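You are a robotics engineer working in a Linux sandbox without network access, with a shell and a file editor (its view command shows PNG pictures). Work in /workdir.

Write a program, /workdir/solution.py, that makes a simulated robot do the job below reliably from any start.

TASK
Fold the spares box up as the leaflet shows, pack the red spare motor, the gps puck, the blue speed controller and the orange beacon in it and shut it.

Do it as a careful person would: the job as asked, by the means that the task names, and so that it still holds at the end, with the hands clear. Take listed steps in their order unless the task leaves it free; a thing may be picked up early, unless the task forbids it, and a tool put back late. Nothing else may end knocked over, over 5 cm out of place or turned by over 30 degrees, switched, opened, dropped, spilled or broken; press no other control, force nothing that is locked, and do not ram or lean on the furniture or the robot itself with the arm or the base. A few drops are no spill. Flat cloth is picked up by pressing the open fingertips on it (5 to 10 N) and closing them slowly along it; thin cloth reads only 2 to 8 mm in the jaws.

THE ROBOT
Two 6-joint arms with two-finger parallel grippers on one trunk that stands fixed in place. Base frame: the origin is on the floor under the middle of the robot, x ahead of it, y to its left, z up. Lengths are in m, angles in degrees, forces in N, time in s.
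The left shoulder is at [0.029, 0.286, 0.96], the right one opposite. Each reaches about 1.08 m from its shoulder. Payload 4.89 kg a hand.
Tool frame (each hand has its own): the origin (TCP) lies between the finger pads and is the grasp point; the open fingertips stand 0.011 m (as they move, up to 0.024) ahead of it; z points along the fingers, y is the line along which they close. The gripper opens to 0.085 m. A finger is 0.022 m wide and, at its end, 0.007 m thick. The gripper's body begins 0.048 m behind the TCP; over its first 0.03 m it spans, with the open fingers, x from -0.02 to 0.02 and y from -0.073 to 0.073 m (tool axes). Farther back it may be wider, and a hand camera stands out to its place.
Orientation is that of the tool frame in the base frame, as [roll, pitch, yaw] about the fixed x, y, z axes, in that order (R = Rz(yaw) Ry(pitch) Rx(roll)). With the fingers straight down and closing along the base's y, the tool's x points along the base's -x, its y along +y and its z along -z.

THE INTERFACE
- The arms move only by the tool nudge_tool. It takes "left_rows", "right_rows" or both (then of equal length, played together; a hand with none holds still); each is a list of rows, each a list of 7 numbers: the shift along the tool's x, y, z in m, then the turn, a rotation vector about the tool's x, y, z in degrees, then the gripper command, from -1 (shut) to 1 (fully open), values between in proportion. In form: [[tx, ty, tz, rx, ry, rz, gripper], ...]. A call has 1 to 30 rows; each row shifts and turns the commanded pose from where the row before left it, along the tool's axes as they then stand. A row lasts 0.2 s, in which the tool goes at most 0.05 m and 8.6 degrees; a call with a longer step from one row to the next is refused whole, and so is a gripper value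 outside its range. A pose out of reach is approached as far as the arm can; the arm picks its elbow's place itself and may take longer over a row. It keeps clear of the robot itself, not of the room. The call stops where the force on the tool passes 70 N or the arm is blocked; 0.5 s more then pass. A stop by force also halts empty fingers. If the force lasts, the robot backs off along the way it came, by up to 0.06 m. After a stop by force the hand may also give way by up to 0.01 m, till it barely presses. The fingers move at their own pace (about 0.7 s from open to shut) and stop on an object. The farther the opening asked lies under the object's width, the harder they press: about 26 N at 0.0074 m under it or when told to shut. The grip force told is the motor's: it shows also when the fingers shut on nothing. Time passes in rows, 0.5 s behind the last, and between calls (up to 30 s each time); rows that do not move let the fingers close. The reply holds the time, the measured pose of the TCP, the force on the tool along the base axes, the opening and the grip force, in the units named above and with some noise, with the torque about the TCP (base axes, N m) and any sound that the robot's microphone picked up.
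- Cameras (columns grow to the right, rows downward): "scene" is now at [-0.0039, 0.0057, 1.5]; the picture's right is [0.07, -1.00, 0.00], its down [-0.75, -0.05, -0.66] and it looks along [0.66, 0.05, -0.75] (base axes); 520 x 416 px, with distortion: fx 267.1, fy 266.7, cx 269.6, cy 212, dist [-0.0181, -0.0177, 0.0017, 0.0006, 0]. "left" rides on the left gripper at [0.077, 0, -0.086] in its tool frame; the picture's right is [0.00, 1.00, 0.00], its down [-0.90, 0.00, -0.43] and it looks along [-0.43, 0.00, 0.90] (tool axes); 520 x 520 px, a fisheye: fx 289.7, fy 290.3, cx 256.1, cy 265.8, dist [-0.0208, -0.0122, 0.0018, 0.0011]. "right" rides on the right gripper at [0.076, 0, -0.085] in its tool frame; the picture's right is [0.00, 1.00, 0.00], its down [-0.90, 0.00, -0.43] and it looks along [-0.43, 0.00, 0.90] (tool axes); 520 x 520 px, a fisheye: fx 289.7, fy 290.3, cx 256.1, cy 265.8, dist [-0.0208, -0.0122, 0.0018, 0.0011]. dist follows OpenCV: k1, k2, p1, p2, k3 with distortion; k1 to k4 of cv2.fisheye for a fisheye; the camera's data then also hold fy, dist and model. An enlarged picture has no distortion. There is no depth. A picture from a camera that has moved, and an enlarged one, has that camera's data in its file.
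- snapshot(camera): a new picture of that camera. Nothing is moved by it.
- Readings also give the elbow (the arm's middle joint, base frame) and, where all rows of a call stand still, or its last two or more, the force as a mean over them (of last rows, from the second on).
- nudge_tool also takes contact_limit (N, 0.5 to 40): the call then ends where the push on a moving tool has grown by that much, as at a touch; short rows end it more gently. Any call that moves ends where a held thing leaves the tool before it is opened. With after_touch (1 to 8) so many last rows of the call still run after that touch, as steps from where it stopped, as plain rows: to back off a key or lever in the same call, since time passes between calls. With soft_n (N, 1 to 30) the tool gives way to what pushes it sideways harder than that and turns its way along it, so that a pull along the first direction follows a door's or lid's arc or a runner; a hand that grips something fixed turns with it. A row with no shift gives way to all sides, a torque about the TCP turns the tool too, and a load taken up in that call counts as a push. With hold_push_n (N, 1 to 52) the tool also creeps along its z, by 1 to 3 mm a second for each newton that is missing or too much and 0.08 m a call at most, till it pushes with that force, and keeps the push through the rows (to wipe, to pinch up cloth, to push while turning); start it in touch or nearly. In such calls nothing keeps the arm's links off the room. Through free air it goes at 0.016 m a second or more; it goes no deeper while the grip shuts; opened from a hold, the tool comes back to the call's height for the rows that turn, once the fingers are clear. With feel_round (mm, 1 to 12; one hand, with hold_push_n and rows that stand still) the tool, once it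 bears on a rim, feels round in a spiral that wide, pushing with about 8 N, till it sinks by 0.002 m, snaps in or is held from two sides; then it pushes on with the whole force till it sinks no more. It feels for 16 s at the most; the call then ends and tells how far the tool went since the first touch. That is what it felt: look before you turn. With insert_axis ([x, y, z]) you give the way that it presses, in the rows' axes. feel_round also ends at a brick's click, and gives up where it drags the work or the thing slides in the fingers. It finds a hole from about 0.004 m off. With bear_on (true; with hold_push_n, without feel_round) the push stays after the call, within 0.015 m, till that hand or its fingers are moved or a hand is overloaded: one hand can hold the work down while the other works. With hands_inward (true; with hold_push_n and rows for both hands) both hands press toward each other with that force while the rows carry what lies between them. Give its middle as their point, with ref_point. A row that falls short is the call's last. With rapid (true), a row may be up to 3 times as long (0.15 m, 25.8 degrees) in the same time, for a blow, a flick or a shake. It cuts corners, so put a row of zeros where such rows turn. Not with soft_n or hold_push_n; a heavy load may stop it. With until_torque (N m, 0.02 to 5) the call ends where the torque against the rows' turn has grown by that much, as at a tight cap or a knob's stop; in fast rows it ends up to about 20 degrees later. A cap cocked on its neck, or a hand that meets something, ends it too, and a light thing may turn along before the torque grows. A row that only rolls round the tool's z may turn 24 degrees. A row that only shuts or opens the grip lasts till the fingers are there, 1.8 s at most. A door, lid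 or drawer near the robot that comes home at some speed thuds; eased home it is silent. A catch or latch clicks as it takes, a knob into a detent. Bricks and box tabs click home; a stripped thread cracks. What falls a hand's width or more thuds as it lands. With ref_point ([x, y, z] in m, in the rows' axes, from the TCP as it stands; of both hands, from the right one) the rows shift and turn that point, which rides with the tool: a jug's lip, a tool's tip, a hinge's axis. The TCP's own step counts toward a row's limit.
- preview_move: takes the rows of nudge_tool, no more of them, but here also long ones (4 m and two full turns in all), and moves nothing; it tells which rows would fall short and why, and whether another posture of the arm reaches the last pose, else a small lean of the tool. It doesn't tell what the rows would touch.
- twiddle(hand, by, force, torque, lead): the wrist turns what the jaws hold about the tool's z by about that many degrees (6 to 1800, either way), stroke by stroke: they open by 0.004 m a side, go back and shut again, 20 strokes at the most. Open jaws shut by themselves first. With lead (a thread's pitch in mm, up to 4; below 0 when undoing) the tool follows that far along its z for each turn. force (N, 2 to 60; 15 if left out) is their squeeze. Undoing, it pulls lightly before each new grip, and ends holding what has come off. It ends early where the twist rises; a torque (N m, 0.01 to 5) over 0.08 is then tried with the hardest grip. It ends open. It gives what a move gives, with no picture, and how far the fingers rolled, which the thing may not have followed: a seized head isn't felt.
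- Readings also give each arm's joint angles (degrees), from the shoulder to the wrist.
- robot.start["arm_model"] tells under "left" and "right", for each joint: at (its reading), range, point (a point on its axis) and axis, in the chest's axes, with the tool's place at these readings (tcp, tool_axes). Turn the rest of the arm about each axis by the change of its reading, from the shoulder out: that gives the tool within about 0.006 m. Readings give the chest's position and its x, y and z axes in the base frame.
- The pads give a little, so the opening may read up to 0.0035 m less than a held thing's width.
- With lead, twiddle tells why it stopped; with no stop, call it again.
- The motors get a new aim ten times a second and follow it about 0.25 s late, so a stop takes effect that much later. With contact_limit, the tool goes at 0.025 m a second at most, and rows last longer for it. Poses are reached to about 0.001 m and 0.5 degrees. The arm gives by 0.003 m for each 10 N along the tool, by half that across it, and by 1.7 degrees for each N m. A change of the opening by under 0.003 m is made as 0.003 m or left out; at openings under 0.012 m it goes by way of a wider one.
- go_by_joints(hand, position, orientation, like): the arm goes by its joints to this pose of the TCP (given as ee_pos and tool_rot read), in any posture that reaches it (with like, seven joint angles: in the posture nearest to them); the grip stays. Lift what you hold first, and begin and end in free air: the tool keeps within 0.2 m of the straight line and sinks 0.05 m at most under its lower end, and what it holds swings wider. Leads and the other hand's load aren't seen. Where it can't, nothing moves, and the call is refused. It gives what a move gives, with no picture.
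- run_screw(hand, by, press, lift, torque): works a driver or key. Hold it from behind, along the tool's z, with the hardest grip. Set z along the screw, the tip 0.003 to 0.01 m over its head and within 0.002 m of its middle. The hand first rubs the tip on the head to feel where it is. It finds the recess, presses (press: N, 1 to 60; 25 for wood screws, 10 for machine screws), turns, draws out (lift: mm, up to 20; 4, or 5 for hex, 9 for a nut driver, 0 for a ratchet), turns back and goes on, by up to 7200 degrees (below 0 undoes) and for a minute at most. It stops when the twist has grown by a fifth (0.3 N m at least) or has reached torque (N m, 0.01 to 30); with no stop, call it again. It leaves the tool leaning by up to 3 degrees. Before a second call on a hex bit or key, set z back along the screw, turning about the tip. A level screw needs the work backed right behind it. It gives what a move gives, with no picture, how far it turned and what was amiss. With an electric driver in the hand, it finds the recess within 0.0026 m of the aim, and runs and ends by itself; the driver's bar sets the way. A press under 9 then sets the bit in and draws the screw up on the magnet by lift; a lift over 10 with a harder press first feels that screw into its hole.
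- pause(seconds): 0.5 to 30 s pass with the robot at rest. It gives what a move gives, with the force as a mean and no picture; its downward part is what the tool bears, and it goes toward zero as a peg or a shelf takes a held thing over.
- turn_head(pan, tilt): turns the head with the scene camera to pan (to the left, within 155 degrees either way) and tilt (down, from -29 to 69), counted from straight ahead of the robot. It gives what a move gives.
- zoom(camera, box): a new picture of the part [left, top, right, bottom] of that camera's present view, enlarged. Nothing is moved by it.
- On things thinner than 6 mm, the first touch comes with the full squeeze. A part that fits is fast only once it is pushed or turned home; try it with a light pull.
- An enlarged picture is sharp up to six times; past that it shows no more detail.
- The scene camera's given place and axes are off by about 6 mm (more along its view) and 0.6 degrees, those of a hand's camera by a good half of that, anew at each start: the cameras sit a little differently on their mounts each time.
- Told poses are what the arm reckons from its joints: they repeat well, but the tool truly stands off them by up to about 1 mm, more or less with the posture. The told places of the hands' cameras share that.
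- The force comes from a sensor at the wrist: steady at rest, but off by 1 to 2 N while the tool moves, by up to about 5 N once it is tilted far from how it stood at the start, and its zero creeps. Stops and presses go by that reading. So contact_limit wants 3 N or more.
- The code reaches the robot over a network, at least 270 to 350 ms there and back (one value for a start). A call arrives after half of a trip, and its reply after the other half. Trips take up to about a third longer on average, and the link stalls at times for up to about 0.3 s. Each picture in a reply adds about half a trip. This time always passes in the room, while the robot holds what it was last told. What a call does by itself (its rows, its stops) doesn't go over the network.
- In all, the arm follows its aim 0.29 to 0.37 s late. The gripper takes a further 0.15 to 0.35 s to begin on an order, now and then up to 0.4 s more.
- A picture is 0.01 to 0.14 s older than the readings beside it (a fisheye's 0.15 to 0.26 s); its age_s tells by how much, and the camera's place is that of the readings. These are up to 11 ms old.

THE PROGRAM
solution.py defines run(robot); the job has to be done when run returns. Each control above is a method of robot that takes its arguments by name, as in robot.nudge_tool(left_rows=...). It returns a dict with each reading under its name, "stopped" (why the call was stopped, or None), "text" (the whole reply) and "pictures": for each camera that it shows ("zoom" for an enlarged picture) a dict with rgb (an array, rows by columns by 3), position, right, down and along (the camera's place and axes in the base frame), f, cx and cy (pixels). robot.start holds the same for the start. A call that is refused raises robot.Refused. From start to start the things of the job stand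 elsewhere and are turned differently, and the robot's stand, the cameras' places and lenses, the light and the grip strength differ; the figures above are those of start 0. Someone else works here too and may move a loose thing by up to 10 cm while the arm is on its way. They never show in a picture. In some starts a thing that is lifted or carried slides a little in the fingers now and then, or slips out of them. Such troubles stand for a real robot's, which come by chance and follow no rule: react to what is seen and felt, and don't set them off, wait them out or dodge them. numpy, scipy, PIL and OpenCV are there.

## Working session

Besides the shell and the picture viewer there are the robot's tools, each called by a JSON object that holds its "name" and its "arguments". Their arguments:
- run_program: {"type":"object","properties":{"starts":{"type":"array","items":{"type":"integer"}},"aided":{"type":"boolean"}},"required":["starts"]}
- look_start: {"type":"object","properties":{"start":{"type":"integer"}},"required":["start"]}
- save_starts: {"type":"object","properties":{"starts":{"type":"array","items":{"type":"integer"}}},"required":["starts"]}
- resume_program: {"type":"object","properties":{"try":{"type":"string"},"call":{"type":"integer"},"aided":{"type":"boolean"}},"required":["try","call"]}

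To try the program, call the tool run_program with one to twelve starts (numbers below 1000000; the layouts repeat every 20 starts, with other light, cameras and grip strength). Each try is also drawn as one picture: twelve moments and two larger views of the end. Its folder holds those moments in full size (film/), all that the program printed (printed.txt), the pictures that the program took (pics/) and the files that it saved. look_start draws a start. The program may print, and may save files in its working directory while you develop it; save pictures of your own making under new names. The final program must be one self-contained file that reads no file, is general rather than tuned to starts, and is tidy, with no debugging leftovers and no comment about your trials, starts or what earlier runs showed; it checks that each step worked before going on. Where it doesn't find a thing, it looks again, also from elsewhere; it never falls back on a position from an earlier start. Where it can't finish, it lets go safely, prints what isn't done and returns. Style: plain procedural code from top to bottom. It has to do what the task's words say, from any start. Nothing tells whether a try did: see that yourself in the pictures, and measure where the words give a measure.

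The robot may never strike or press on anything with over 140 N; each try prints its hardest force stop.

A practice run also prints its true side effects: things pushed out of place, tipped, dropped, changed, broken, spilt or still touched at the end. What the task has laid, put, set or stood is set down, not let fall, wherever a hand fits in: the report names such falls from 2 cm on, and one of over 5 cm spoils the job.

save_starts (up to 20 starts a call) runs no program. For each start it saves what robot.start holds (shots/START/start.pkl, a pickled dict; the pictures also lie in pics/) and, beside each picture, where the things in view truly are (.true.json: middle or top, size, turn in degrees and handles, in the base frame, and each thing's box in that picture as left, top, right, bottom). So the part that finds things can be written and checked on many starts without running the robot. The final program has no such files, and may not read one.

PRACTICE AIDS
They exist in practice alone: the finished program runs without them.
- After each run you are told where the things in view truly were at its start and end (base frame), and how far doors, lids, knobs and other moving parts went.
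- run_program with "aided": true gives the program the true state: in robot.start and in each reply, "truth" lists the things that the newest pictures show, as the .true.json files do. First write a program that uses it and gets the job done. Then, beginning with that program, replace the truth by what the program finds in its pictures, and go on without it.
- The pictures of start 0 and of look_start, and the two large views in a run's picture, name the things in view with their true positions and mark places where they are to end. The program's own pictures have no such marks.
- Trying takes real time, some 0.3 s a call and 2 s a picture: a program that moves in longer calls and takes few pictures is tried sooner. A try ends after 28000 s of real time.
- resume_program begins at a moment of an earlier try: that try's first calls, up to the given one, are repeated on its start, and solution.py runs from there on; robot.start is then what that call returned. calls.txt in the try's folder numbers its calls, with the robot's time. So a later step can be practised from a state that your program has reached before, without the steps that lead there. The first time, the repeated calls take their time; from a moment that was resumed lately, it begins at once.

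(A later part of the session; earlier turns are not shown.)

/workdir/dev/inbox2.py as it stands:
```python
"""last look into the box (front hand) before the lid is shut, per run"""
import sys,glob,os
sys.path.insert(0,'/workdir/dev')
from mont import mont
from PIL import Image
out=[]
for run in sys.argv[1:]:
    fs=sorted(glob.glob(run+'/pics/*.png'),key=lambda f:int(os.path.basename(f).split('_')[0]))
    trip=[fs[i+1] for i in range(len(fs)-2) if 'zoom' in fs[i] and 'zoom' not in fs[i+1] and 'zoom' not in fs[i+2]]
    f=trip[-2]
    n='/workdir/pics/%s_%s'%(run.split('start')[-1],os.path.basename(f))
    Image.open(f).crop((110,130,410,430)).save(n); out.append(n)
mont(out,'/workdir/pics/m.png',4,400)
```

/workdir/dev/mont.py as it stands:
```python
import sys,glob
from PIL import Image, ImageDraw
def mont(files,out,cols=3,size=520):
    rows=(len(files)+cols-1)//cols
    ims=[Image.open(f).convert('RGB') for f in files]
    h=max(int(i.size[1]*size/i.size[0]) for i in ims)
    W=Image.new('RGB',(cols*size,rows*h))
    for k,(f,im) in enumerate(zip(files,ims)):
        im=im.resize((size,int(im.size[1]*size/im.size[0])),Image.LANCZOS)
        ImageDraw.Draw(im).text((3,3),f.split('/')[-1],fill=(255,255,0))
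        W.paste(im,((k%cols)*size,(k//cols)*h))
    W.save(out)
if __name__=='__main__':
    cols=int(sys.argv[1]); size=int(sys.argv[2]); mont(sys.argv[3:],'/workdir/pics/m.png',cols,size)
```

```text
truly, at the start (base frame, m): spares box middle [0.553, 0.031, 0.741], turned -164.0 degrees; red spare motor middle [0.81, -0.299, 0.751], turned -40.0 degrees; spares box inside top [0.554, 0.029, 0.743], turned -164.0 degrees; gps puck middle [0.742, -0.266, 0.749], turned 166.0 degrees; blue speed controller middle [0.525, 0.279, 0.748], turned 13.0 degrees; orange beacon middle [0.698, 0.242, 0.749], turned -92.0 degrees; spares box lid flap middle [0.632, -0.247, 0.741], turned to 0.0 degrees (shut 90.0, open 0.0); spares box lid middle [0.607, -0.159, 0.741], turned to 0.0 degrees (shut 90.0, open 0.0); spares box inner wall middle [0.511, 0.182, 0.741], turned to -0.0 degrees (shut 90.0, open 0.0); spares box wall top middle [0.519, 0.155, 0.741], turned to -0.0 degrees (shut 90.0, open 0.0); spares box right lid wing middle [0.506, -0.191, 0.741], turned to 0.0 degrees (shut 90.0, open 0.0); spares box front wall middle [0.526, 0.128, 0.741], turned to -0.0 degrees (shut 90.0, open 0.0); spares box left lid wing middle [0.709, -0.133, 0.741], turned to 0.0 degrees (shut 90.0, open 0.0); spares box left front ear middle [0.637, 0.161, 0.741], turned to -0.0 degrees (shut 90.0, open 0.0); spares box back wall middle [0.581, -0.067, 0.741], turned to -0.0 degrees (shut 90.0, open 0.0); spares box right front ear middle [0.414, 0.098, 0.741], turned to -0.0 degrees (shut 90.0, open 0.0)
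truly, at the end (base frame, m): spares box middle [0.572, 0.035, 0.741], turned -178.0 degrees; spares box wall top middle [0.57, 0.108, 0.791], turned to 86.6 degrees (shut 90.0, open 0.0); spares box front wall middle [0.57, 0.111, 0.766], turned to 89.4 degrees (shut 90.0, open 0.0); spares box inner wall middle [0.57, 0.104, 0.767], turned to 92.6 degrees (shut 90.0, open 0.0); spares box lid flap middle [0.57, 0.1, 0.769], turned to 86.6 degrees (shut 90.0, open 0.0); orange push-on propeller middle [0.607, 0.675, 0.761], turned 0.0 degrees; green push-on propeller middle [0.657, 0.675, 0.761], turned 0.0 degrees; spares box right side middle [0.481, 0.032, 0.766], turned to 89.4 degrees (shut 90.0, open 0.0); spares box right lid wing middle [0.489, 0.028, 0.771], turned to 99.2 degrees (shut 90.0, open 0.0); spares box back wall middle [0.575, -0.043, 0.766], turned to 87.5 degrees (shut 90.0, open 0.0); spares box lid middle [0.573, 0.028, 0.79], turned to 93.1 degrees (shut 90.0, open 0.0)
truly, parts that move: spares box lid flap turns from 90 (shut) to 0 (open) degrees: 0 at the start, 0 to 96.3 on the way, 86.6 at the end; spares box lid turns from 90 (shut) to 0 (open) degrees: 0 at the start, -0.1 to 93.1 on the way, 93.1 at the end; spares box inner wall turns from 90 (shut) to 0 (open) degrees: -0 at the start, -0 to 109.1 on the way, 92.6 at the end; spares box wall top turns from 90 (shut) to 0 (open) degrees: -0 at the start, -0 to 98.5 on the way, 86.6 at the end; spares box right lid wing turns from 90 (shut) to 0 (open) degrees: 0 at the start, 0 to 168 on the way, 99.2 at the end; spares box front wall turns from 90 (shut) to 0 (open) degrees: -0 at the start, -0.2 to 90.7 on the way, 89.4 at the end; spares box left lid wing turns from 90 (shut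) to 0 (open) degrees: 0 at the start, 0 to 168.5 on the way, 99.6 at the end; spares box left front ear turns from 90 (shut) to 0 (open) degrees: -0 at the start, -25.9 to 150.2 on the way, 89.6 at the end

start 704: the program ran to its end; ended at 828 s after 369 calls; force stops 0; side effects: none; picture: runs/082_start704/film.png
truly, at the start (base frame, m): spares box middle [0.529, 0.025, 0.741], turned 154.0 degrees; red spare motor middle [0.584, -0.314, 0.751], turned 10.0 degrees; spares box inside top [0.528, 0.024, 0.743], turned 154.0 degrees; gps puck middle [0.725, -0.21, 0.749], turned -36.0 degrees; blue speed controller middle [0.5, 0.308, 0.748], turned -68.0 degrees; orange beacon middle [0.652, 0.247, 0.749], turned 10.0 degrees; spares box left back ear middle [0.589, -0.116, 0.741], turned to 0.0 degrees (shut 90.0, open 0.0); spares box left lid wing middle [0.536, -0.201, 0.741], turned to 0.0 degrees (shut 90.0, open 0.0); spares box inner wall middle [0.597, 0.166, 0.741], turned to -0.0 degrees (shut 90.0, open 0.0); spares box wall top middle [0.585, 0.141, 0.741], turned to -0.0 degrees (shut 90.0, open 0.0); spares box front wall middle [0.573, 0.116, 0.741], turned to -0.0 degrees (shut 90.0, open 0.0); spares box left side middle [0.633, -0.025, 0.741], turned to 0.0 degrees (shut 90.0, open 0.0); box leaflet middle [0.898, -0.114, 0.873], turned -90.0 degrees; spares box right front ear middle [0.469, 0.168, 0.741], turned to -0.0 degrees (shut 90.0, open 0.0); spares box back wall middle [0.484, -0.066, 0.741], turned to -0.0 degrees (shut 90.0, open 0.0); spares box left front ear middle [0.678, 0.067, 0.741], turned to -0.0 degrees (shut 90.0, open 0.0)
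truly, at the end (base frame, m): spares box middle [0.523, 0.061, 0.741], turned 178.0 degrees; spares box inside top [0.523, 0.059, 0.743], turned 178.0 degrees; spares box wall top middle [0.525, 0.135, 0.791], turned to 87.9 degrees (shut 90.0, open 0.0); orange push-on propeller middle [0.557, 0.625, 0.761], turned 0.0 degrees; spares box front wall middle [0.526, 0.138, 0.766], turned to 89.4 degrees (shut 90.0, open 0.0); spares box inner wall middle [0.525, 0.131, 0.767], turned to 91.3 degrees (shut 90.0, open 0.0); green push-on propeller middle [0.607, 0.625, 0.761], turned 0.0 degrees; spares box lid flap middle [0.525, 0.126, 0.768], turned to 86.4 degrees (shut 90.0, open 0.0); green push-on propeller middle [0.657, 0.625, 0.761], turned 0.0 degrees; spares box right side middle [0.432, 0.064, 0.766], turned to 89.4 degrees (shut 90.0, open 0.0); spares box right lid wing middle [0.439, 0.059, 0.771], turned to 99.5 degrees (shut 90.0, open 0.0); spares box lid middle [0.523, 0.054, 0.79], turned to 93.2 degrees (shut 90.0, open 0.0); propeller board middle [0.697, 0.625, 0.754], turned -90.0 degrees; gold thumb nut middle [0.762, 0.565, 0.759], turned 90.0 degrees; spares box left side middle [0.615, 0.058, 0.766], turned to 89.5 degrees (shut 90.0, open 0.0)
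truly, parts that move: spares box left back ear turns from 90 (shut) to 0 (open) degrees: 0 at the start, -27.9 to 150.2 on the way, 89.4 at the end; spares box left lid wing turns from 90 (shut) to 0 (open) degrees: 0 at the start, 0 to 169.4 on the way, 100.3 at the end; spares box inner wall turns from 90 (shut) to 0 (open) degrees: -0 at the start, -0 to 108.9 on the way, 91.3 at the end; spares box wall top turns from 90 (shut) to 0 (open) degrees: -0 at the start, -0 to 98.5 on the way, 87.9 at the end; spares box front wall turns from 90 (shut) to 0 (open) degrees: -0 at the start, -0.2 to 90.6 on the way, 89.4 at the end; spares box left side turns from 90 (shut) to 0 (open) degrees: 0 at the start, 0 to 146.4 on the way, 89.5 at the end; spares box right front ear turns from 90 (shut) to 0 (open) degrees: -0 at the start, -25.6 to 151.6 on the way, 89.6 at the end; spares box back wall turns from 90 (shut) to 0 (open) degrees: -0 at the start, -0.5 to 90.5 on the way, 87.5 at the end

start 705: the program ran to its end; ended at 778 s after 355 calls; force stops 0; side effects: none; picture: runs/082_start705/film.png
truly, at the start (base frame, m): spares box middle [0.529, 0.059, 0.741], turned -175.0 degrees; red spare motor middle [0.683, -0.253, 0.751], turned 150.0 degrees; spares box inside top [0.529, 0.057, 0.743], turned -175.0 degrees; gps puck middle [0.581, -0.299, 0.749], turned 162.0 degrees; blue speed controller middle [0.661, 0.3, 0.748], turned 162.0 degrees; orange beacon middle [0.711, 0.162, 0.749], turned 106.0 degrees; spares box lid middle [0.548, -0.138, 0.741], turned to 0.0 degrees (shut 90.0, open 0.0); spares box lid flap middle [0.556, -0.229, 0.741], turned to 0.0 degrees (shut 90.0, open 0.0); spares box left front ear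 middle [0.635, 0.172, 0.741], turned to -0.0 degrees (shut 90.0, open 0.0); spares box right lid wing middle [0.443, -0.151, 0.741], turned to 0.0 degrees (shut 90.0, open 0.0); box leaflet middle [0.861, 0.118, 0.873], turned -93.0 degrees; spares box left lid wing middle [0.653, -0.131, 0.741], turned to 0.0 degrees (shut 90.0, open 0.0); spares box back wall middle [0.538, -0.042, 0.741], turned to -0.0 degrees (shut 90.0, open 0.0); spares box inner wall middle [0.514, 0.215, 0.741], turned to -0.0 degrees (shut 90.0, open 0.0); spares box wall top middle [0.516, 0.187, 0.741], turned to -0.0 degrees (shut 90.0, open 0.0); spares box front wall middle [0.519, 0.16, 0.741], turned to -0.0 degrees (shut 90.0, open 0.0)
truly, at the end (base frame, m): spares box middle [0.511, 0.063, 0.741], turned -180.0 degrees; spares box wall top middle [0.511, 0.137, 0.791], turned to 86.8 degrees (shut 90.0, open 0.0); spares box front wall middle [0.511, 0.14, 0.766], turned to 89.4 degrees (shut 90.0, open 0.0); spares box inner wall middle [0.511, 0.133, 0.767], turned to 92.4 degrees (shut 90.0, open 0.0); spares box lid flap middle [0.511, 0.129, 0.769], turned to 86.6 degrees (shut 90.0, open 0.0); orange push-on propeller middle [0.507, 0.675, 0.761], turned 0.0 degrees; green push-on propeller middle [0.557, 0.675, 0.761], turned 0.0 degrees; green push-on propeller middle [0.607, 0.675, 0.761], turned 0.0 degrees; spares box lid middle [0.511, 0.056, 0.79], turned to 93.1 degrees (shut 90.0, open 0.0); spares box right lid wing middle [0.428, 0.059, 0.771], turned to 100.4 degrees (shut 90.0, open 0.0); spares box right side middle [0.42, 0.063, 0.766], turned to 89.3 degrees (shut 90.0, open 0.0); orange push-on propeller middle [0.657, 0.675, 0.761], turned 0.0 degrees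; propeller board middle [0.647, 0.675, 0.754], turned -90.0 degrees; spares box left side middle [0.603, 0.064, 0.766], turned to 89.3 degrees (shut 90.0, open 0.0)
truly, parts that move: spares box lid turns from 90 (shut) to 0 (open) degrees: 0 at the start, -0.1 to 93.1 on the way, 93.1 at the end; spares box lid flap turns from 90 (shut) to 0 (open) degrees: 0 at the start, 0 to 97.2 on the way, 86.6 at the end; spares box left front ear turns from 90 (shut) to 0 (open) degrees: -0 at the start, -25.7 to 151 on the way, 89.6 at the end; spares box right lid wing turns from 90 (shut) to 0 (open) degrees: 0 at the start, 0 to 169.9 on the way, 100.4 at the end; spares box left lid wing turns from 90 (shut) to 0 (open) degrees: 0 at the start, 0 to 170.5 on the way, 100.6 at the end; spares box back wall turns from 90 (shut) to 0 (open) degrees: -0 at the start, -0.6 to 90.5 on the way, 87.5 at the end; spares box inner wall turns from 90 (shut) to 0 (open) degrees: -0 at the start, -0 to 108.2 on the way, 92.4 at the end; spares box wall top turns from 90 (shut) to 0 (open) degrees: -0 at the start, -0 to 98.5 on the way, 86.8 at the end
While packing: the grip missed the orange beacon.

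start 706: the program ran to its end; ended at 913 s after 413 calls; force stops 0; side effects: none; picture: runs/082_start706/film.png
truly, at the start (base frame, m): spares box middle [0.461, -0.039, 0.741], turned 149.0 degrees; red spare motor middle [0.598, -0.256, 0.751], turned -74.0 degrees; spares box inside top [0.461, -0.041, 0.743], turned 149.0 degrees; gps puck middle [0.732, -0.276, 0.749], turned 4.0 degrees; blue speed controller middle [0.605, 0.256, 0.748], turned 28.0 degrees; orange beacon middle [0.663, 0.155, 0.749], turned 29.0 degrees; spares box inner wall middle [0.543, 0.095, 0.741], turned to -0.0 degrees (shut 90.0, open 0.0); spares box left lid wing middle [0.447, -0.265, 0.741], turned to 0.0 degrees (shut 90.0, open 0.0); spares box wall top middle [0.529, 0.071, 0.741], turned to -0.0 degrees (shut 90.0, open 0.0); spares box left back ear middle [0.508, -0.186, 0.741], turned to 0.0 degrees (shut 90.0, open 0.0); spares box front wall middle [0.514, 0.047, 0.741], turned to -0.0 degrees (shut 90.0, open 0.0); spares box right front ear middle [0.416, 0.109, 0.741], turned to -0.0 degrees (shut 90.0, open 0.0); spares box left front ear middle [0.614, -0.012, 0.741], turned to -0.0 degrees (shut 90.0, open 0.0); spares box lid middle [0.359, -0.207, 0.741], turned to -0.0 degrees (shut 90.0, open 0.0); spares box left side middle [0.561, -0.1, 0.741], turned to 0.0 degrees (shut 90.0, open 0.0); spares box lid flap middle [0.311, -0.285, 0.741], turned to 0.0 degrees (shut 90.0, open 0.0)
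truly, at the end (base frame, m): spares box middle [0.512, 0.037, 0.741], turned 179.0 degrees; orange push-on propeller middle [0.507, 0.575, 0.761], turned 0.0 degrees; green push-on propeller middle [0.557, 0.575, 0.761], turned 0.0 degrees; green push-on propeller middle [0.607, 0.575, 0.761], turned 0.0 degrees; orange push-on propeller middle [0.657, 0.575, 0.761], turned 0.0 degrees; spares box wall top middle [0.514, 0.11, 0.791], turned to 86.6 degrees (shut 90.0, open 0.0); propeller board middle [0.647, 0.575, 0.754], turned -90.0 degrees; gold thumb nut middle [0.712, 0.515, 0.759], turned 90.0 degrees; spares box front wall middle [0.514, 0.114, 0.766], turned to 89.4 degrees (shut 90.0, open 0.0); spares box inner wall middle [0.514, 0.106, 0.767], turned to 92.6 degrees (shut 90.0, open 0.0); spares box lid flap middle [0.514, 0.102, 0.769], turned to 86.7 degrees (shut 90.0, open 0.0); gps mast middle [0.777, 0.517, 0.79], turned 90.0 degrees; gold thumb nut middle [0.712, 0.573, 0.759], turned 90.0 degrees; spares box lid middle [0.512, 0.03, 0.79], turned to 93.0 degrees (shut 90.0, open 0.0); spares box right side middle [0.421, 0.038, 0.766], turned to 89.3 degrees (shut 90.0, open 0.0); spares box right lid wing middle [0.429, 0.034, 0.771], turned to 100.5 degrees (shut 90.0, open 0.0)
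truly, parts that move: spares box inner wall turns from 90 (shut) to 0 (open) degrees: -0 at the start, -0 to 108.7 on the way, 92.6 at the end; spares box left lid wing turns from 90 (shut) to 0 (open) degrees: 0 at the start, 0 to 171.5 on the way, 101.3 at the end; spares box wall top turns from 90 (shut) to 0 (open) degrees: -0 at the start, -0 to 98.5 on the way, 86.6 at the end; spares box left back ear turns from 90 (shut) to 0 (open) degrees: 0 at the start, -27.9 to 149.7 on the way, 89.4 at the end; spares box front wall turns from 90 (shut) to 0 (open) degrees: -0 at the start, -0.2 to 90.6 on the way, 89.4 at the end; spares box right front ear turns from 90 (shut) to 0 (open) degrees: -0 at the start, -25.4 to 150.6 on the way, 89.6 at the end; spares box left front ear turns from 90 (shut) to 0 (open) degrees: -0 at the start, -27.9 to 148.6 on the way, 89.6 at the end; spares box lid turns from 90 (shut) to 0 (open) degrees: -0 at the start, -0.1 to 93 on the way, 93 at the end

start 707: the program ran to its end; ended at 789 s after 354 calls; force stops 0; side effects: none; picture: runs/082_start707/film.png
truly, at the start (base frame, m): spares box middle [0.55, 0.036, 0.741], turned 167.0 degrees; red spare motor middle [0.389, -0.318, 0.751], turned -168.0 degrees; spares box inside top [0.549, 0.034, 0.743], turned 167.0 degrees; gps puck middle [0.617, -0.285, 0.749], turned -74.0 degrees; blue speed controller middle [0.422, 0.277, 0.748], turned 177.0 degrees; orange beacon middle [0.578, 0.277, 0.749], turned 126.0 degrees; spares box left lid wing middle [0.608, -0.183, 0.741], turned to 0.0 degrees (shut 90.0, open 0.0); spares box lid flap middle [0.486, -0.246, 0.741], turned to 0.0 degrees (shut 90.0, open 0.0); spares box inner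 wall middle [0.585, 0.188, 0.741], turned to -0.0 degrees (shut 90.0, open 0.0); spares box lid middle [0.506, -0.157, 0.741], turned to 0.0 degrees (shut 90.0, open 0.0); spares box left back ear middle [0.64, -0.088, 0.741], turned to 0.0 degrees (shut 90.0, open 0.0); spares box wall top middle [0.578, 0.162, 0.741], turned to -0.0 degrees (shut 90.0, open 0.0); spares box left front ear middle [0.686, 0.11, 0.741], turned to -0.0 degrees (shut 90.0, open 0.0); spares box front wall middle [0.572, 0.134, 0.741], turned to -0.0 degrees (shut 90.0, open 0.0); box leaflet middle [0.828, -0.038, 0.873], turned -103.0 degrees; spares box back wall middle [0.527, -0.063, 0.741], turned to -0.0 degrees (shut 90.0, open 0.0)
truly, at the end (base frame, m): spares box middle [0.517, 0.049, 0.741], turned 179.0 degrees; spares box wall top middle [0.517, 0.123, 0.791], turned to 87.8 degrees (shut 90.0, open 0.0); spares box front wall middle [0.517, 0.126, 0.766], turned to 89.4 degrees (shut 90.0, open 0.0); orange push-on propeller middle [0.507, 0.675, 0.761], turned 0.0 degrees; spares box inner wall middle [0.517, 0.119, 0.767], turned to 91.3 degrees (shut 90.0, open 0.0); spares box lid flap middle [0.517, 0.114, 0.769], turned to 86.6 degrees (shut 90.0, open 0.0); green push-on propeller middle [0.557, 0.675, 0.761], turned 0.0 degrees; green push-on propeller middle [0.607, 0.675, 0.761], turned 0.0 degrees; orange push-on propeller middle [0.657, 0.675, 0.761], turned 0.0 degrees; spares box lid middle [0.516, 0.042, 0.79], turned to 93.0 degrees (shut 90.0, open 0.0); spares box right side middle [0.425, 0.05, 0.766], turned to 89.3 degrees (shut 90.0, open 0.0); spares box right lid wing middle [0.432, 0.046, 0.771], turned to 98.5 degrees (shut 90.0, open 0.0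); propeller board middle [0.647, 0.675, 0.754], turned -90.0 degrees; gps mast middle [0.777, 0.617, 0.79], turned 90.0 degrees; spares box back wall middle [0.516, -0.029, 0.766], turned to 87.5 degrees (shut 90.0, open 0.0)
truly, parts that move: spares box left lid wing turns from 90 (shut) to 0 (open) degrees: 0 at the start, 0 to 169.6 on the way, 100.1 at the end; spares box lid flap turns from 90 (shut) to 0 (open) degrees: 0 at the start, 0 to 96.4 on the way, 86.6 at the end; spares box inner wall turns from 90 (shut) to 0 (open) degrees: -0 at the start, -0 to 108.9 on the way, 91.3 at the end; spares box lid turns from 90 (shut) to 0 (open) degrees: 0 at the start, -0.1 to 93 on the way, 93 at the end; spares box left back ear turns from 90 (shut) to 0 (open) degrees: 0 at the start, -26.1 to 149.5 on the way, 89.4 at the end; spares box wall top turns from 90 (shut) to 0 (open) degrees: -0 at the start, -0 to 98.6 on the way, 87.8 at the end; spares box left front ear turns from 90 (shut) to 0 (open) degrees: -0 at the start, -26.1 to 150.8 on the way, 89.6 at the end; spares box front wall turns from 90 (shut) to 0 (open) degrees: -0 at the start, -0.2 to 90.7 on the way, 89.4 at the end

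start 708: the program ran to its end; ended at 844 s after 372 calls; force stops 0; side effects: none; picture: runs/082_start708/film.png
truly, at the start (base frame, m): spares box middle [0.57, 0.116, 0.741], turned 8.0 degrees; red spare motor middle [0.592, -0.108, 0.751], turned -3.0 degrees; spares box inside top [0.569, 0.117, 0.743], turned 8.0 degrees; gps puck middle [0.759, -0.136, 0.749], turned 88.0 degrees; blue speed controller middle [0.745, 0.323, 0.748], turned -34.0 degrees; orange beacon middle [0.756, 0.1, 0.749], turned -1.0 degrees; spares box right lid wing middle [0.647, 0.329, 0.741], turned to 0.0 degrees (shut 90.0, open 0.0); spares box right back ear middle [0.671, 0.231, 0.741], turned to 0.0 degrees (shut 90.0, open 0.0); spares box lid middle [0.543, 0.311, 0.741], turned to 0.0 degrees (shut 90.0, open 0.0); spares box back wall middle [0.556, 0.216, 0.741], turned to 0.0 degrees (shut 90.0, open 0.0); spares box inner wall middle [0.591, -0.039, 0.741], turned to 0.0 degrees (shut 90.0, open 0.0); spares box wall top middle [0.587, -0.012, 0.741], turned to -0.0 degrees (shut 90.0, open 0.0); spares box lid flap middle [0.53, 0.402, 0.741], turned to 0.0 degrees (shut 90.0, open 0.0); spares box right front ear middle [0.698, 0.03, 0.741], turned to -0.0 degrees (shut 90.0, open 0.0); spares box right side middle [0.685, 0.131, 0.741], turned to 0.0 degrees (shut 90.0, open 0.0); spares box front wall middle [0.583, 0.015, 0.741], turned to -0.0 degrees (shut 90.0, open 0.0)
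truly, at the end (base frame, m): spares box middle [0.526, -0.07, 0.741], turned 0.0 degrees; spares box wall top middle [0.526, -0.144, 0.791], turned to 87.3 degrees (shut 90.0, open 0.0); spares box front wall middle [0.526, -0.147, 0.766], turned to 89.4 degrees (shut 90.0, open 0.0); spares box inner wall middle [0.526, -0.14, 0.767], turned to 91.9 degrees (shut 90.0, open 0.0); spares box lid flap middle [0.526, -0.135, 0.768], turned to 86.2 degrees (shut 90.0, open 0.0); spares box lid middle [0.526, -0.063, 0.789], turned to 93.5 degrees (shut 90.0, open 0.0); spares box left side middle [0.434, -0.07, 0.766], turned to 89.4 degrees (shut 90.0, open 0.0); spares box left lid wing middle [0.443, -0.065, 0.771], turned to 100.5 degrees (shut 90.0, open 0.0); orange push-on propeller middle [0.557, 0.725, 0.761], turned 0.0 degrees; green push-on propeller middle [0.607, 0.725, 0.761], turned 0.0 degrees; spares box right side middle [0.618, -0.071, 0.766], turned to 89.4 degrees (shut 90.0, open 0.0)
truly, parts that move: spares box right lid wing turns from 90 (shut) to 0 (open) degrees: 0 at the start, 0 to 169.6 on the way, 100.4 at the end; spares box right back ear turns from 90 (shut) to 0 (open) degrees: 0 at the start, -27.3 to 148.2 on the way, 89.4 at the end; spares box lid turns from 90 (shut) to 0 (open) degrees: 0 at the start, -0.1 to 93.5 on the way, 93.5 at the end; spares box back wall turns from 90 (shut) to 0 (open) degrees: 0 at the start, -0.5 to 90.5 on the way, 87.5 at the end; spares box inner wall turns from 90 (shut) to 0 (open) degrees: 0 at the start, 0 to 108.6 on the way, 91.9 at the end; spares box wall top turns from 90 (shut) to 0 (open) degrees: -0 at the start, -0 to 98.6 on the way, 87.3 at the end; spares box lid flap turns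 from 90 (shut) to 0 (open) degrees: 0 at the start, 0 to 98.8 on the way, 86.2 at the end; spares box right front ear turns from 90 (shut) to 0 (open) degrees: -0 at the start, -27.4 to 147.4 on the way, 89.6 at the end

start 709: the program ran to its end; ended at 982 s after 432 calls; force stops 0; side effects: none; picture: runs/082_start709/film.png
truly, at the start (base frame, m): spares box middle [0.491, -0.018, 0.741], turned -43.0 degrees; red spare motor middle [0.483, -0.307, 0.751], turned -82.0 degrees; spares box inside top [0.492, -0.017, 0.743], turned -43.0 degrees; gps puck middle [0.632, -0.209, 0.749], turned 79.0 degrees; blue speed controller middle [0.404, 0.239, 0.748], turned 14.0 degrees; orange beacon middle [0.576, 0.293, 0.749], turned 73.0 degrees; spares box right front ear middle [0.507, -0.172, 0.741], turned to -0.0 degrees (shut 90.0, open 0.0); spares box right side middle [0.576, -0.097, 0.741], turned to 0.0 degrees (shut 90.0, open 0.0); spares box lid flap middle [0.687, 0.194, 0.741], turned to 0.0 degrees (shut 90.0, open 0.0); spares box left lid wing middle [0.55, 0.201, 0.741], turned to 0.0 degrees (shut 90.0, open 0.0); spares box lid middle [0.625, 0.127, 0.741], turned to 0.0 degrees (shut 90.0, open 0.0); spares box front wall middle [0.422, -0.092, 0.741], turned to -0.0 degrees (shut 90.0, open 0.0); spares box wall top middle [0.403, -0.113, 0.741], turned to -0.0 degrees (shut 90.0, open 0.0); spares box inner wall middle [0.385, -0.133, 0.741], turned to 0.0 degrees (shut 90.0, open 0.0); spares box right back ear middle [0.645, -0.023, 0.741], turned to 0.0 degrees (shut 90.0, open 0.0); box leaflet middle [0.844, -0.089, 0.873], turned -97.0 degrees
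truly, at the end (base frame, m): spares box middle [0.5, -0.044, 0.741], turned -5.0 degrees; spares box inside top [0.5, -0.042, 0.743], turned -5.0 degrees; spares box wall top middle [0.494, -0.117, 0.791], turned to 87.6 degrees (shut 90.0, open 0.0); spares box front wall middle [0.493, -0.121, 0.766], turned to 89.4 degrees (shut 90.0, open 0.0); orange push-on propeller middle [0.507, 0.675, 0.761], turned 0.0 degrees; spares box inner wall middle [0.494, -0.114, 0.767], turned to 91.5 degrees (shut 90.0, open 0.0); spares box lid flap middle [0.494, -0.109, 0.769], turned to 86.6 degrees (shut 90.0, open 0.0); green push-on propeller middle [0.557, 0.675, 0.761], turned 0.0 degrees; green push-on propeller middle [0.607, 0.675, 0.761], turned 0.0 degrees; orange push-on propeller middle [0.657, 0.675, 0.761], turned 0.0 degrees; spares box lid middle [0.5, -0.037, 0.79], turned to 93.1 degrees (shut 90.0, open 0.0); propeller board middle [0.647, 0.675, 0.754], turned -90.0 degrees; gps mast middle [0.777, 0.617, 0.79], turned 90.0 degrees; spares box left back ear middle [0.442, 0.034, 0.766], turned to 89.4 degrees (shut 90.0, open 0.0); spares box left lid wing middle [0.417, -0.033, 0.771], turned to 100.4 degrees (shut 90.0, open 0.0); spares box left side middle [0.408, -0.036, 0.766], turned to 89.6 degrees (shut 90.0, open 0.0)
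truly, parts that move: spares box right front ear turns from 90 (shut) to 0 (open) degrees: -0 at the start, -27.9 to 151.6 on the way, 89.6 at the end; spares box right side turns from 90 (shut) to 0 (open) degrees: 0 at the start, 0 to 146.7 on the way, 89.7 at the end; spares box lid flap turns from 90 (shut) to 0 (open) degrees: 0 at the start, 0 to 98.1 on the way, 86.6 at the end; spares box left lid wing turns from 90 (shut) to 0 (open) degrees: 0 at the start, 0 to 170 on the way, 100.4 at the end; spares box lid turns from 90 (shut) to 0 (open) degrees: 0 at the start, -0.4 to 93.1 on the way, 93.1 at the end; spares box front wall turns from 90 (shut) to 0 (open) degrees: -0 at the start, -0.2 to 90.6 on the way, 89.4 at the end; spares box wall top turns from 90 (shut) to 0 (open) degrees: -0 at the start, -0 to 98.5 on the way, 87.6 at the end; spares box inner wall turns from 90 (shut) to 0 (open) degrees: 0 at the start, 0 to 108.7 on the way, 91.5 at the end
While packing: stopped in row 15 (left hand): the held thing left the tool.
While packing: the orange beacon had to be drawn clear.

start 710: the program ran to its end; ended at 849 s after 377 calls; force stops 0; side effects: none; picture: runs/082_start710/film.png
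truly, at the start (base frame, m): spares box middle [0.6, 0.118, 0.741], turned -166.0 degrees; red spare motor middle [0.47, -0.176, 0.751], turned 29.0 degrees; spares box inside top [0.6, 0.117, 0.743], turned -166.0 degrees; gps puck middle [0.548, -0.283, 0.749], turned 141.0 degrees; blue speed controller middle [0.792, 0.065, 0.748], turned 31.0 degrees; orange beacon middle [0.722, 0.332, 0.749], turned -89.0 degrees; spares box wall top middle [0.568, 0.244, 0.741], turned to -0.0 degrees (shut 90.0, open 0.0); spares box front wall middle [0.575, 0.217, 0.741], turned to -0.0 degrees (shut 90.0, open 0.0); spares box left front ear middle [0.687, 0.246, 0.741], turned to -0.0 degrees (shut 90.0, open 0.0); spares box inner wall middle [0.562, 0.27, 0.741], turned to 0.0 degrees (shut 90.0, open 0.0); spares box left side middle [0.712, 0.147, 0.741], turned to 0.0 degrees (shut 90.0, open 0.0); spares box lid flap middle [0.67, -0.162, 0.741], turned to 0.0 degrees (shut 90.0, open 0.0); spares box right front ear middle [0.462, 0.19, 0.741], turned to -0.0 degrees (shut 90.0, open 0.0); spares box right side middle [0.487, 0.09, 0.741], turned to 0.0 degrees (shut 90.0, open 0.0); spares box right lid wing middle [0.546, -0.102, 0.741], turned to 0.0 degrees (shut 90.0, open 0.0); spares box lid middle [0.647, -0.073, 0.741], turned to 0.0 degrees (shut 90.0, open 0.0)
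truly, at the end (base frame, m): spares box middle [0.576, 0.096, 0.741], turned -180.0 degrees; spares box inside top [0.576, 0.094, 0.743], turned -180.0 degrees; spares box wall top middle [0.576, 0.17, 0.791], turned to 87.4 degrees (shut 90.0, open 0.0); spares box front wall middle [0.576, 0.173, 0.766], turned to 89.4 degrees (shut 90.0, open 0.0); spares box inner wall middle [0.576, 0.166, 0.767], turned to 91.7 degrees (shut 90.0, open 0.0); spares box lid flap middle [0.576, 0.161, 0.769], turned to 86.5 degrees (shut 90.0, open 0.0); spares box right side middle [0.484, 0.096, 0.766], turned to 89.3 degrees (shut 90.0, open 0.0); spares box right lid wing middle [0.492, 0.092, 0.771], turned to 99.5 degrees (shut 90.0, open 0.0); spares box lid middle [0.576, 0.089, 0.79], turned to 93.1 degrees (shut 90.0, open 0.0); orange push-on propeller middle [0.607, 0.675, 0.761], turned 0.0 degrees; green push-on propeller middle [0.657, 0.675, 0.761], turned 0.0 degrees; spares box left side middle [0.668, 0.096, 0.766], turned to 89.7 degrees (shut 90.0, open 0.0)
truly, parts that move: spares box wall top turns from 90 (shut) to 0 (open) degrees: -0 at the start, -0 to 98.5 on the way, 87.4 at the end; spares box front wall turns from 90 (shut) to 0 (open) degrees: -0 at the start, -0.2 to 90.6 on the way, 89.4 at the end; spares box left front ear turns from 90 (shut) to 0 (open) degrees: -0 at the start, -27.9 to 149.8 on the way, 89.6 at the end; spares box inner wall turns from 90 (shut) to 0 (open) degrees: 0 at the start, 0 to 108.5 on the way, 91.7 at the end; spares box left side turns from 90 (shut) to 0 (open) degrees: 0 at the start, 0 to 146.7 on the way, 89.7 at the end; spares box lid flap turns from 90 (shut) to 0 (open) degrees: 0 at the start,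 0 to 97.2 on the way, 86.5 at the end; spares box right front ear turns from 90 (shut) to 0 (open) degrees: -0 at the start, -22.9 to 149.9 on the way, 89.6 at the end; spares box right side turns from 90 (shut) to 0 (open) degrees: 0 at the start, 0 to 144.4 on the way, 89.3 at the end

start 711: the program ran to its end; ended at 847 s after 372 calls; force stops 0; side effects: none; picture: runs/082_start711/film.png
truly, at the start (base frame, m): spares box middle [0.499, 0.129, 0.741], turned 162.0 degrees; red spare motor middle [0.45, -0.218, 0.751], turned 9.0 degrees; spares box inside top [0.499, 0.127, 0.743], turned 162.0 degrees; gps puck middle [0.676, -0.16, 0.749], turned 94.0 degrees; blue speed controller middle [0.567, 0.379, 0.748], turned -26.0 degrees; orange beacon middle [0.707, 0.331, 0.749], turned -47.0 degrees; spares box left lid wing middle [0.536, -0.094, 0.741], turned to 0.0 degrees (shut 90.0, open 0.0); spares box inner wall middle [0.549, 0.278, 0.741], turned to -0.0 degrees (shut 90.0, open 0.0); spares box left back ear middle [0.577, -0.003, 0.741], turned to 0.0 degrees (shut 90.0, open 0.0); spares box wall top middle [0.54, 0.252, 0.741], turned to -0.0 degrees (shut 90.0, open 0.0); spares box right front ear middle [0.421, 0.263, 0.741], turned to -0.0 degrees (shut 90.0, open 0.0); spares box front wall middle [0.531, 0.225, 0.741], turned to -0.0 degrees (shut 90.0, open 0.0); spares box lid middle [0.437, -0.058, 0.741], turned to -0.0 degrees (shut 90.0, open 0.0); spares box lid flap middle [0.408, -0.145, 0.741], turned to 0.0 degrees (shut 90.0, open 0.0); spares box left side middle [0.609, 0.092, 0.741], turned to 0.0 degrees (shut 90.0, open 0.0); spares box back wall middle [0.467, 0.033, 0.741], turned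 to -0.0 degrees (shut 90.0, open 0.0)
truly, at the end (base frame, m): spares box middle [0.528, 0.133, 0.741], turned 178.0 degrees; spares box inside top [0.528, 0.131, 0.743], turned 178.0 degrees; spares box wall top middle [0.53, 0.206, 0.791], turned to 88.3 degrees (shut 90.0, open 0.0); spares box front wall middle [0.53, 0.21, 0.766], turned to 89.4 degrees (shut 90.0, open 0.0); spares box inner wall middle [0.53, 0.202, 0.767], turned to 90.9 degrees (shut 90.0, open 0.0); spares box lid flap middle [0.53, 0.198, 0.769], turned to 86.5 degrees (shut 90.0, open 0.0); spares box right lid wing middle [0.444, 0.132, 0.771], turned to 99.8 degrees (shut 90.0, open 0.0); spares box right side middle [0.436, 0.136, 0.766], turned to 89.3 degrees (shut 90.0, open 0.0); spares box lid middle [0.527, 0.126, 0.79], turned to 93.2 degrees (shut 90.0, open 0.0); spares box left side middle [0.619, 0.129, 0.766], turned to 89.3 degrees (shut 90.0, open 0.0); spares box right back ear middle [0.461, 0.062, 0.766], turned to 89.4 degrees (shut 90.0, open 0.0); orange push-on propeller middle [0.557, 0.725, 0.761], turned 0.0 degrees; spares box back wall middle [0.525, 0.055, 0.766], turned to 87.5 degrees (shut 90.0, open 0.0); green push-on propeller middle [0.607, 0.725, 0.761], turned 0.0 degrees
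truly, parts that move: spares box left lid wing turns from 90 (shut) to 0 (open) degrees: 0 at the start, 0 to 170.4 on the way, 100.6 at the end; spares box inner wall turns from 90 (shut) to 0 (open) degrees: -0 at the start, -0 to 108.6 on the way, 90.9 at the end; spares box left back ear turns from 90 (shut) to 0 (open) degrees: 0 at the start, -26.6 to 148.8 on the way, 89.4 at the end; spares box wall top turns from 90 (shut) to 0 (open) degrees: -0 at the start, -0 to 98.5 on the way, 88.3 at the end; spares box right front ear turns from 90 (shut) to 0 (open) degrees: -0 at the start, -27 to 150.9 on the way, 89.6 at the end; spares box front wall turns from 90 (shut) to 0 (open) degrees: -0 at the start, -0.2 to 90.7 on the way, 89.4 at the end; spares box lid turns from 90 (shut) to 0 (open) degrees: -0 at the start, -0.1 to 93.2 on the way, 93.2 at the end; spares box lid flap turns from 90 (shut) to 0 (open) degrees: 0 at the start, 0 to 96.6 on the way, 86.5 at the end
While packing: stopped in row 11 (right hand): the held thing left the tool.
```

```bash
cd /workdir && cmp final.py solution.py && echo same && python3 dev/inbox2.py runs/082_start* ; ls runs | tail -20
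```

```text
same
081_start603
081_start606
081_start608
081_start609
081_start610
081_start613
081_start614
081_start618
082_start700
082_start701
082_start702
082_start703
082_start704
082_start705
082_start706
082_start707
082_start708
082_start709
082_start710
082_start711
```

View /workdir/pics/m.png

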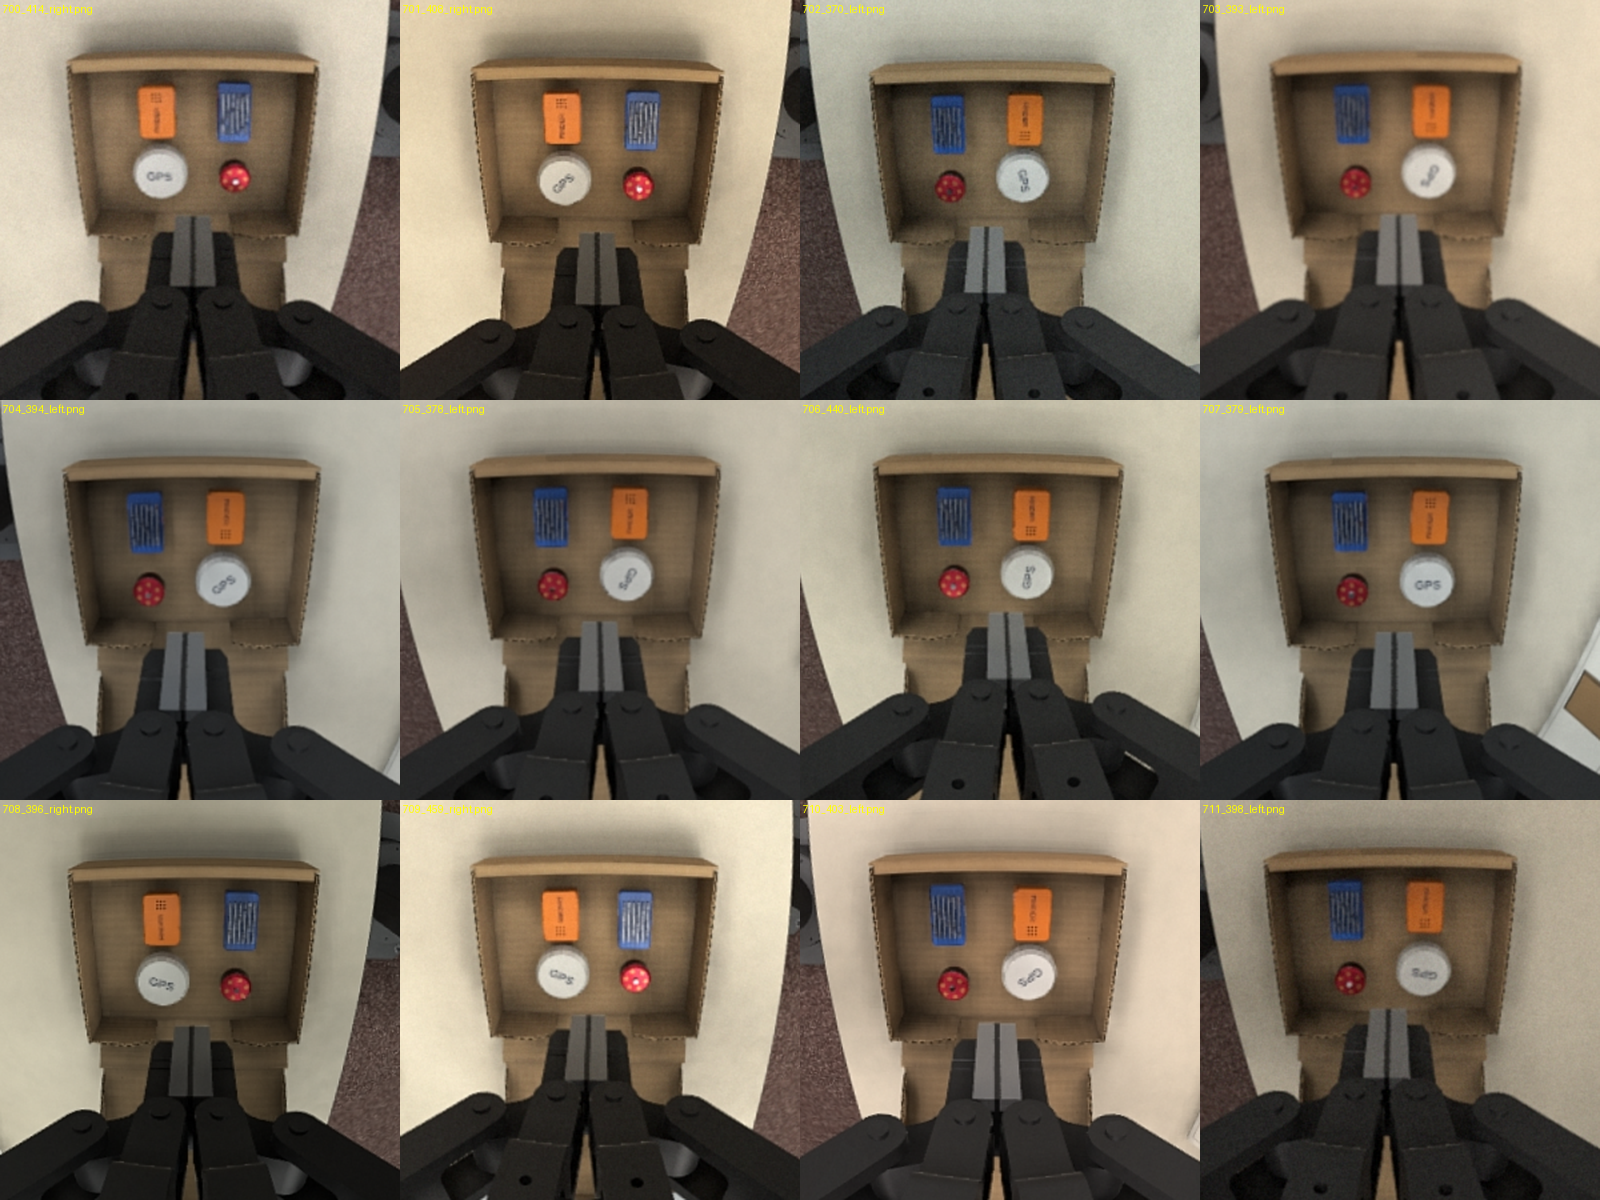

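```bash
cd /workdir && cat dev/inbox2.py; ls runs/082_start709; cat runs/082_start709/printed.txt; cat runs/082_start711/printed.txt
```

```text
"""last look into the box (front hand) before the lid is shut, per run"""
import sys,glob,os
sys.path.insert(0,'/workdir/dev')
from mont import mont
from PIL import Image
out=[]
for run in sys.argv[1:]:
    fs=sorted(glob.glob(run+'/pics/*.png'),key=lambda f:int(os.path.basename(f).split('_')[0]))
    trip=[fs[i+1] for i in range(len(fs)-2) if 'zoom' in fs[i] and 'zoom' not in fs[i+1] and 'zoom' not in fs[i+2]]
    f=trip[-2]
    n='/workdir/pics/%s_%s'%(run.split('start')[-1],os.path.basename(f))
    Image.open(f).crop((110,130,410,430)).save(n); out.append(n)
mont(out,'/workdir/pics/m.png',4,400)
calls.txt
film
film.png
pics
printed.txt
solution.py
While packing: stopped in row 15 (left hand): the held thing left the tool.
While packing: the orange beacon had to be drawn clear.
While packing: stopped in row 11 (right hand): the held thing left the tool.
```

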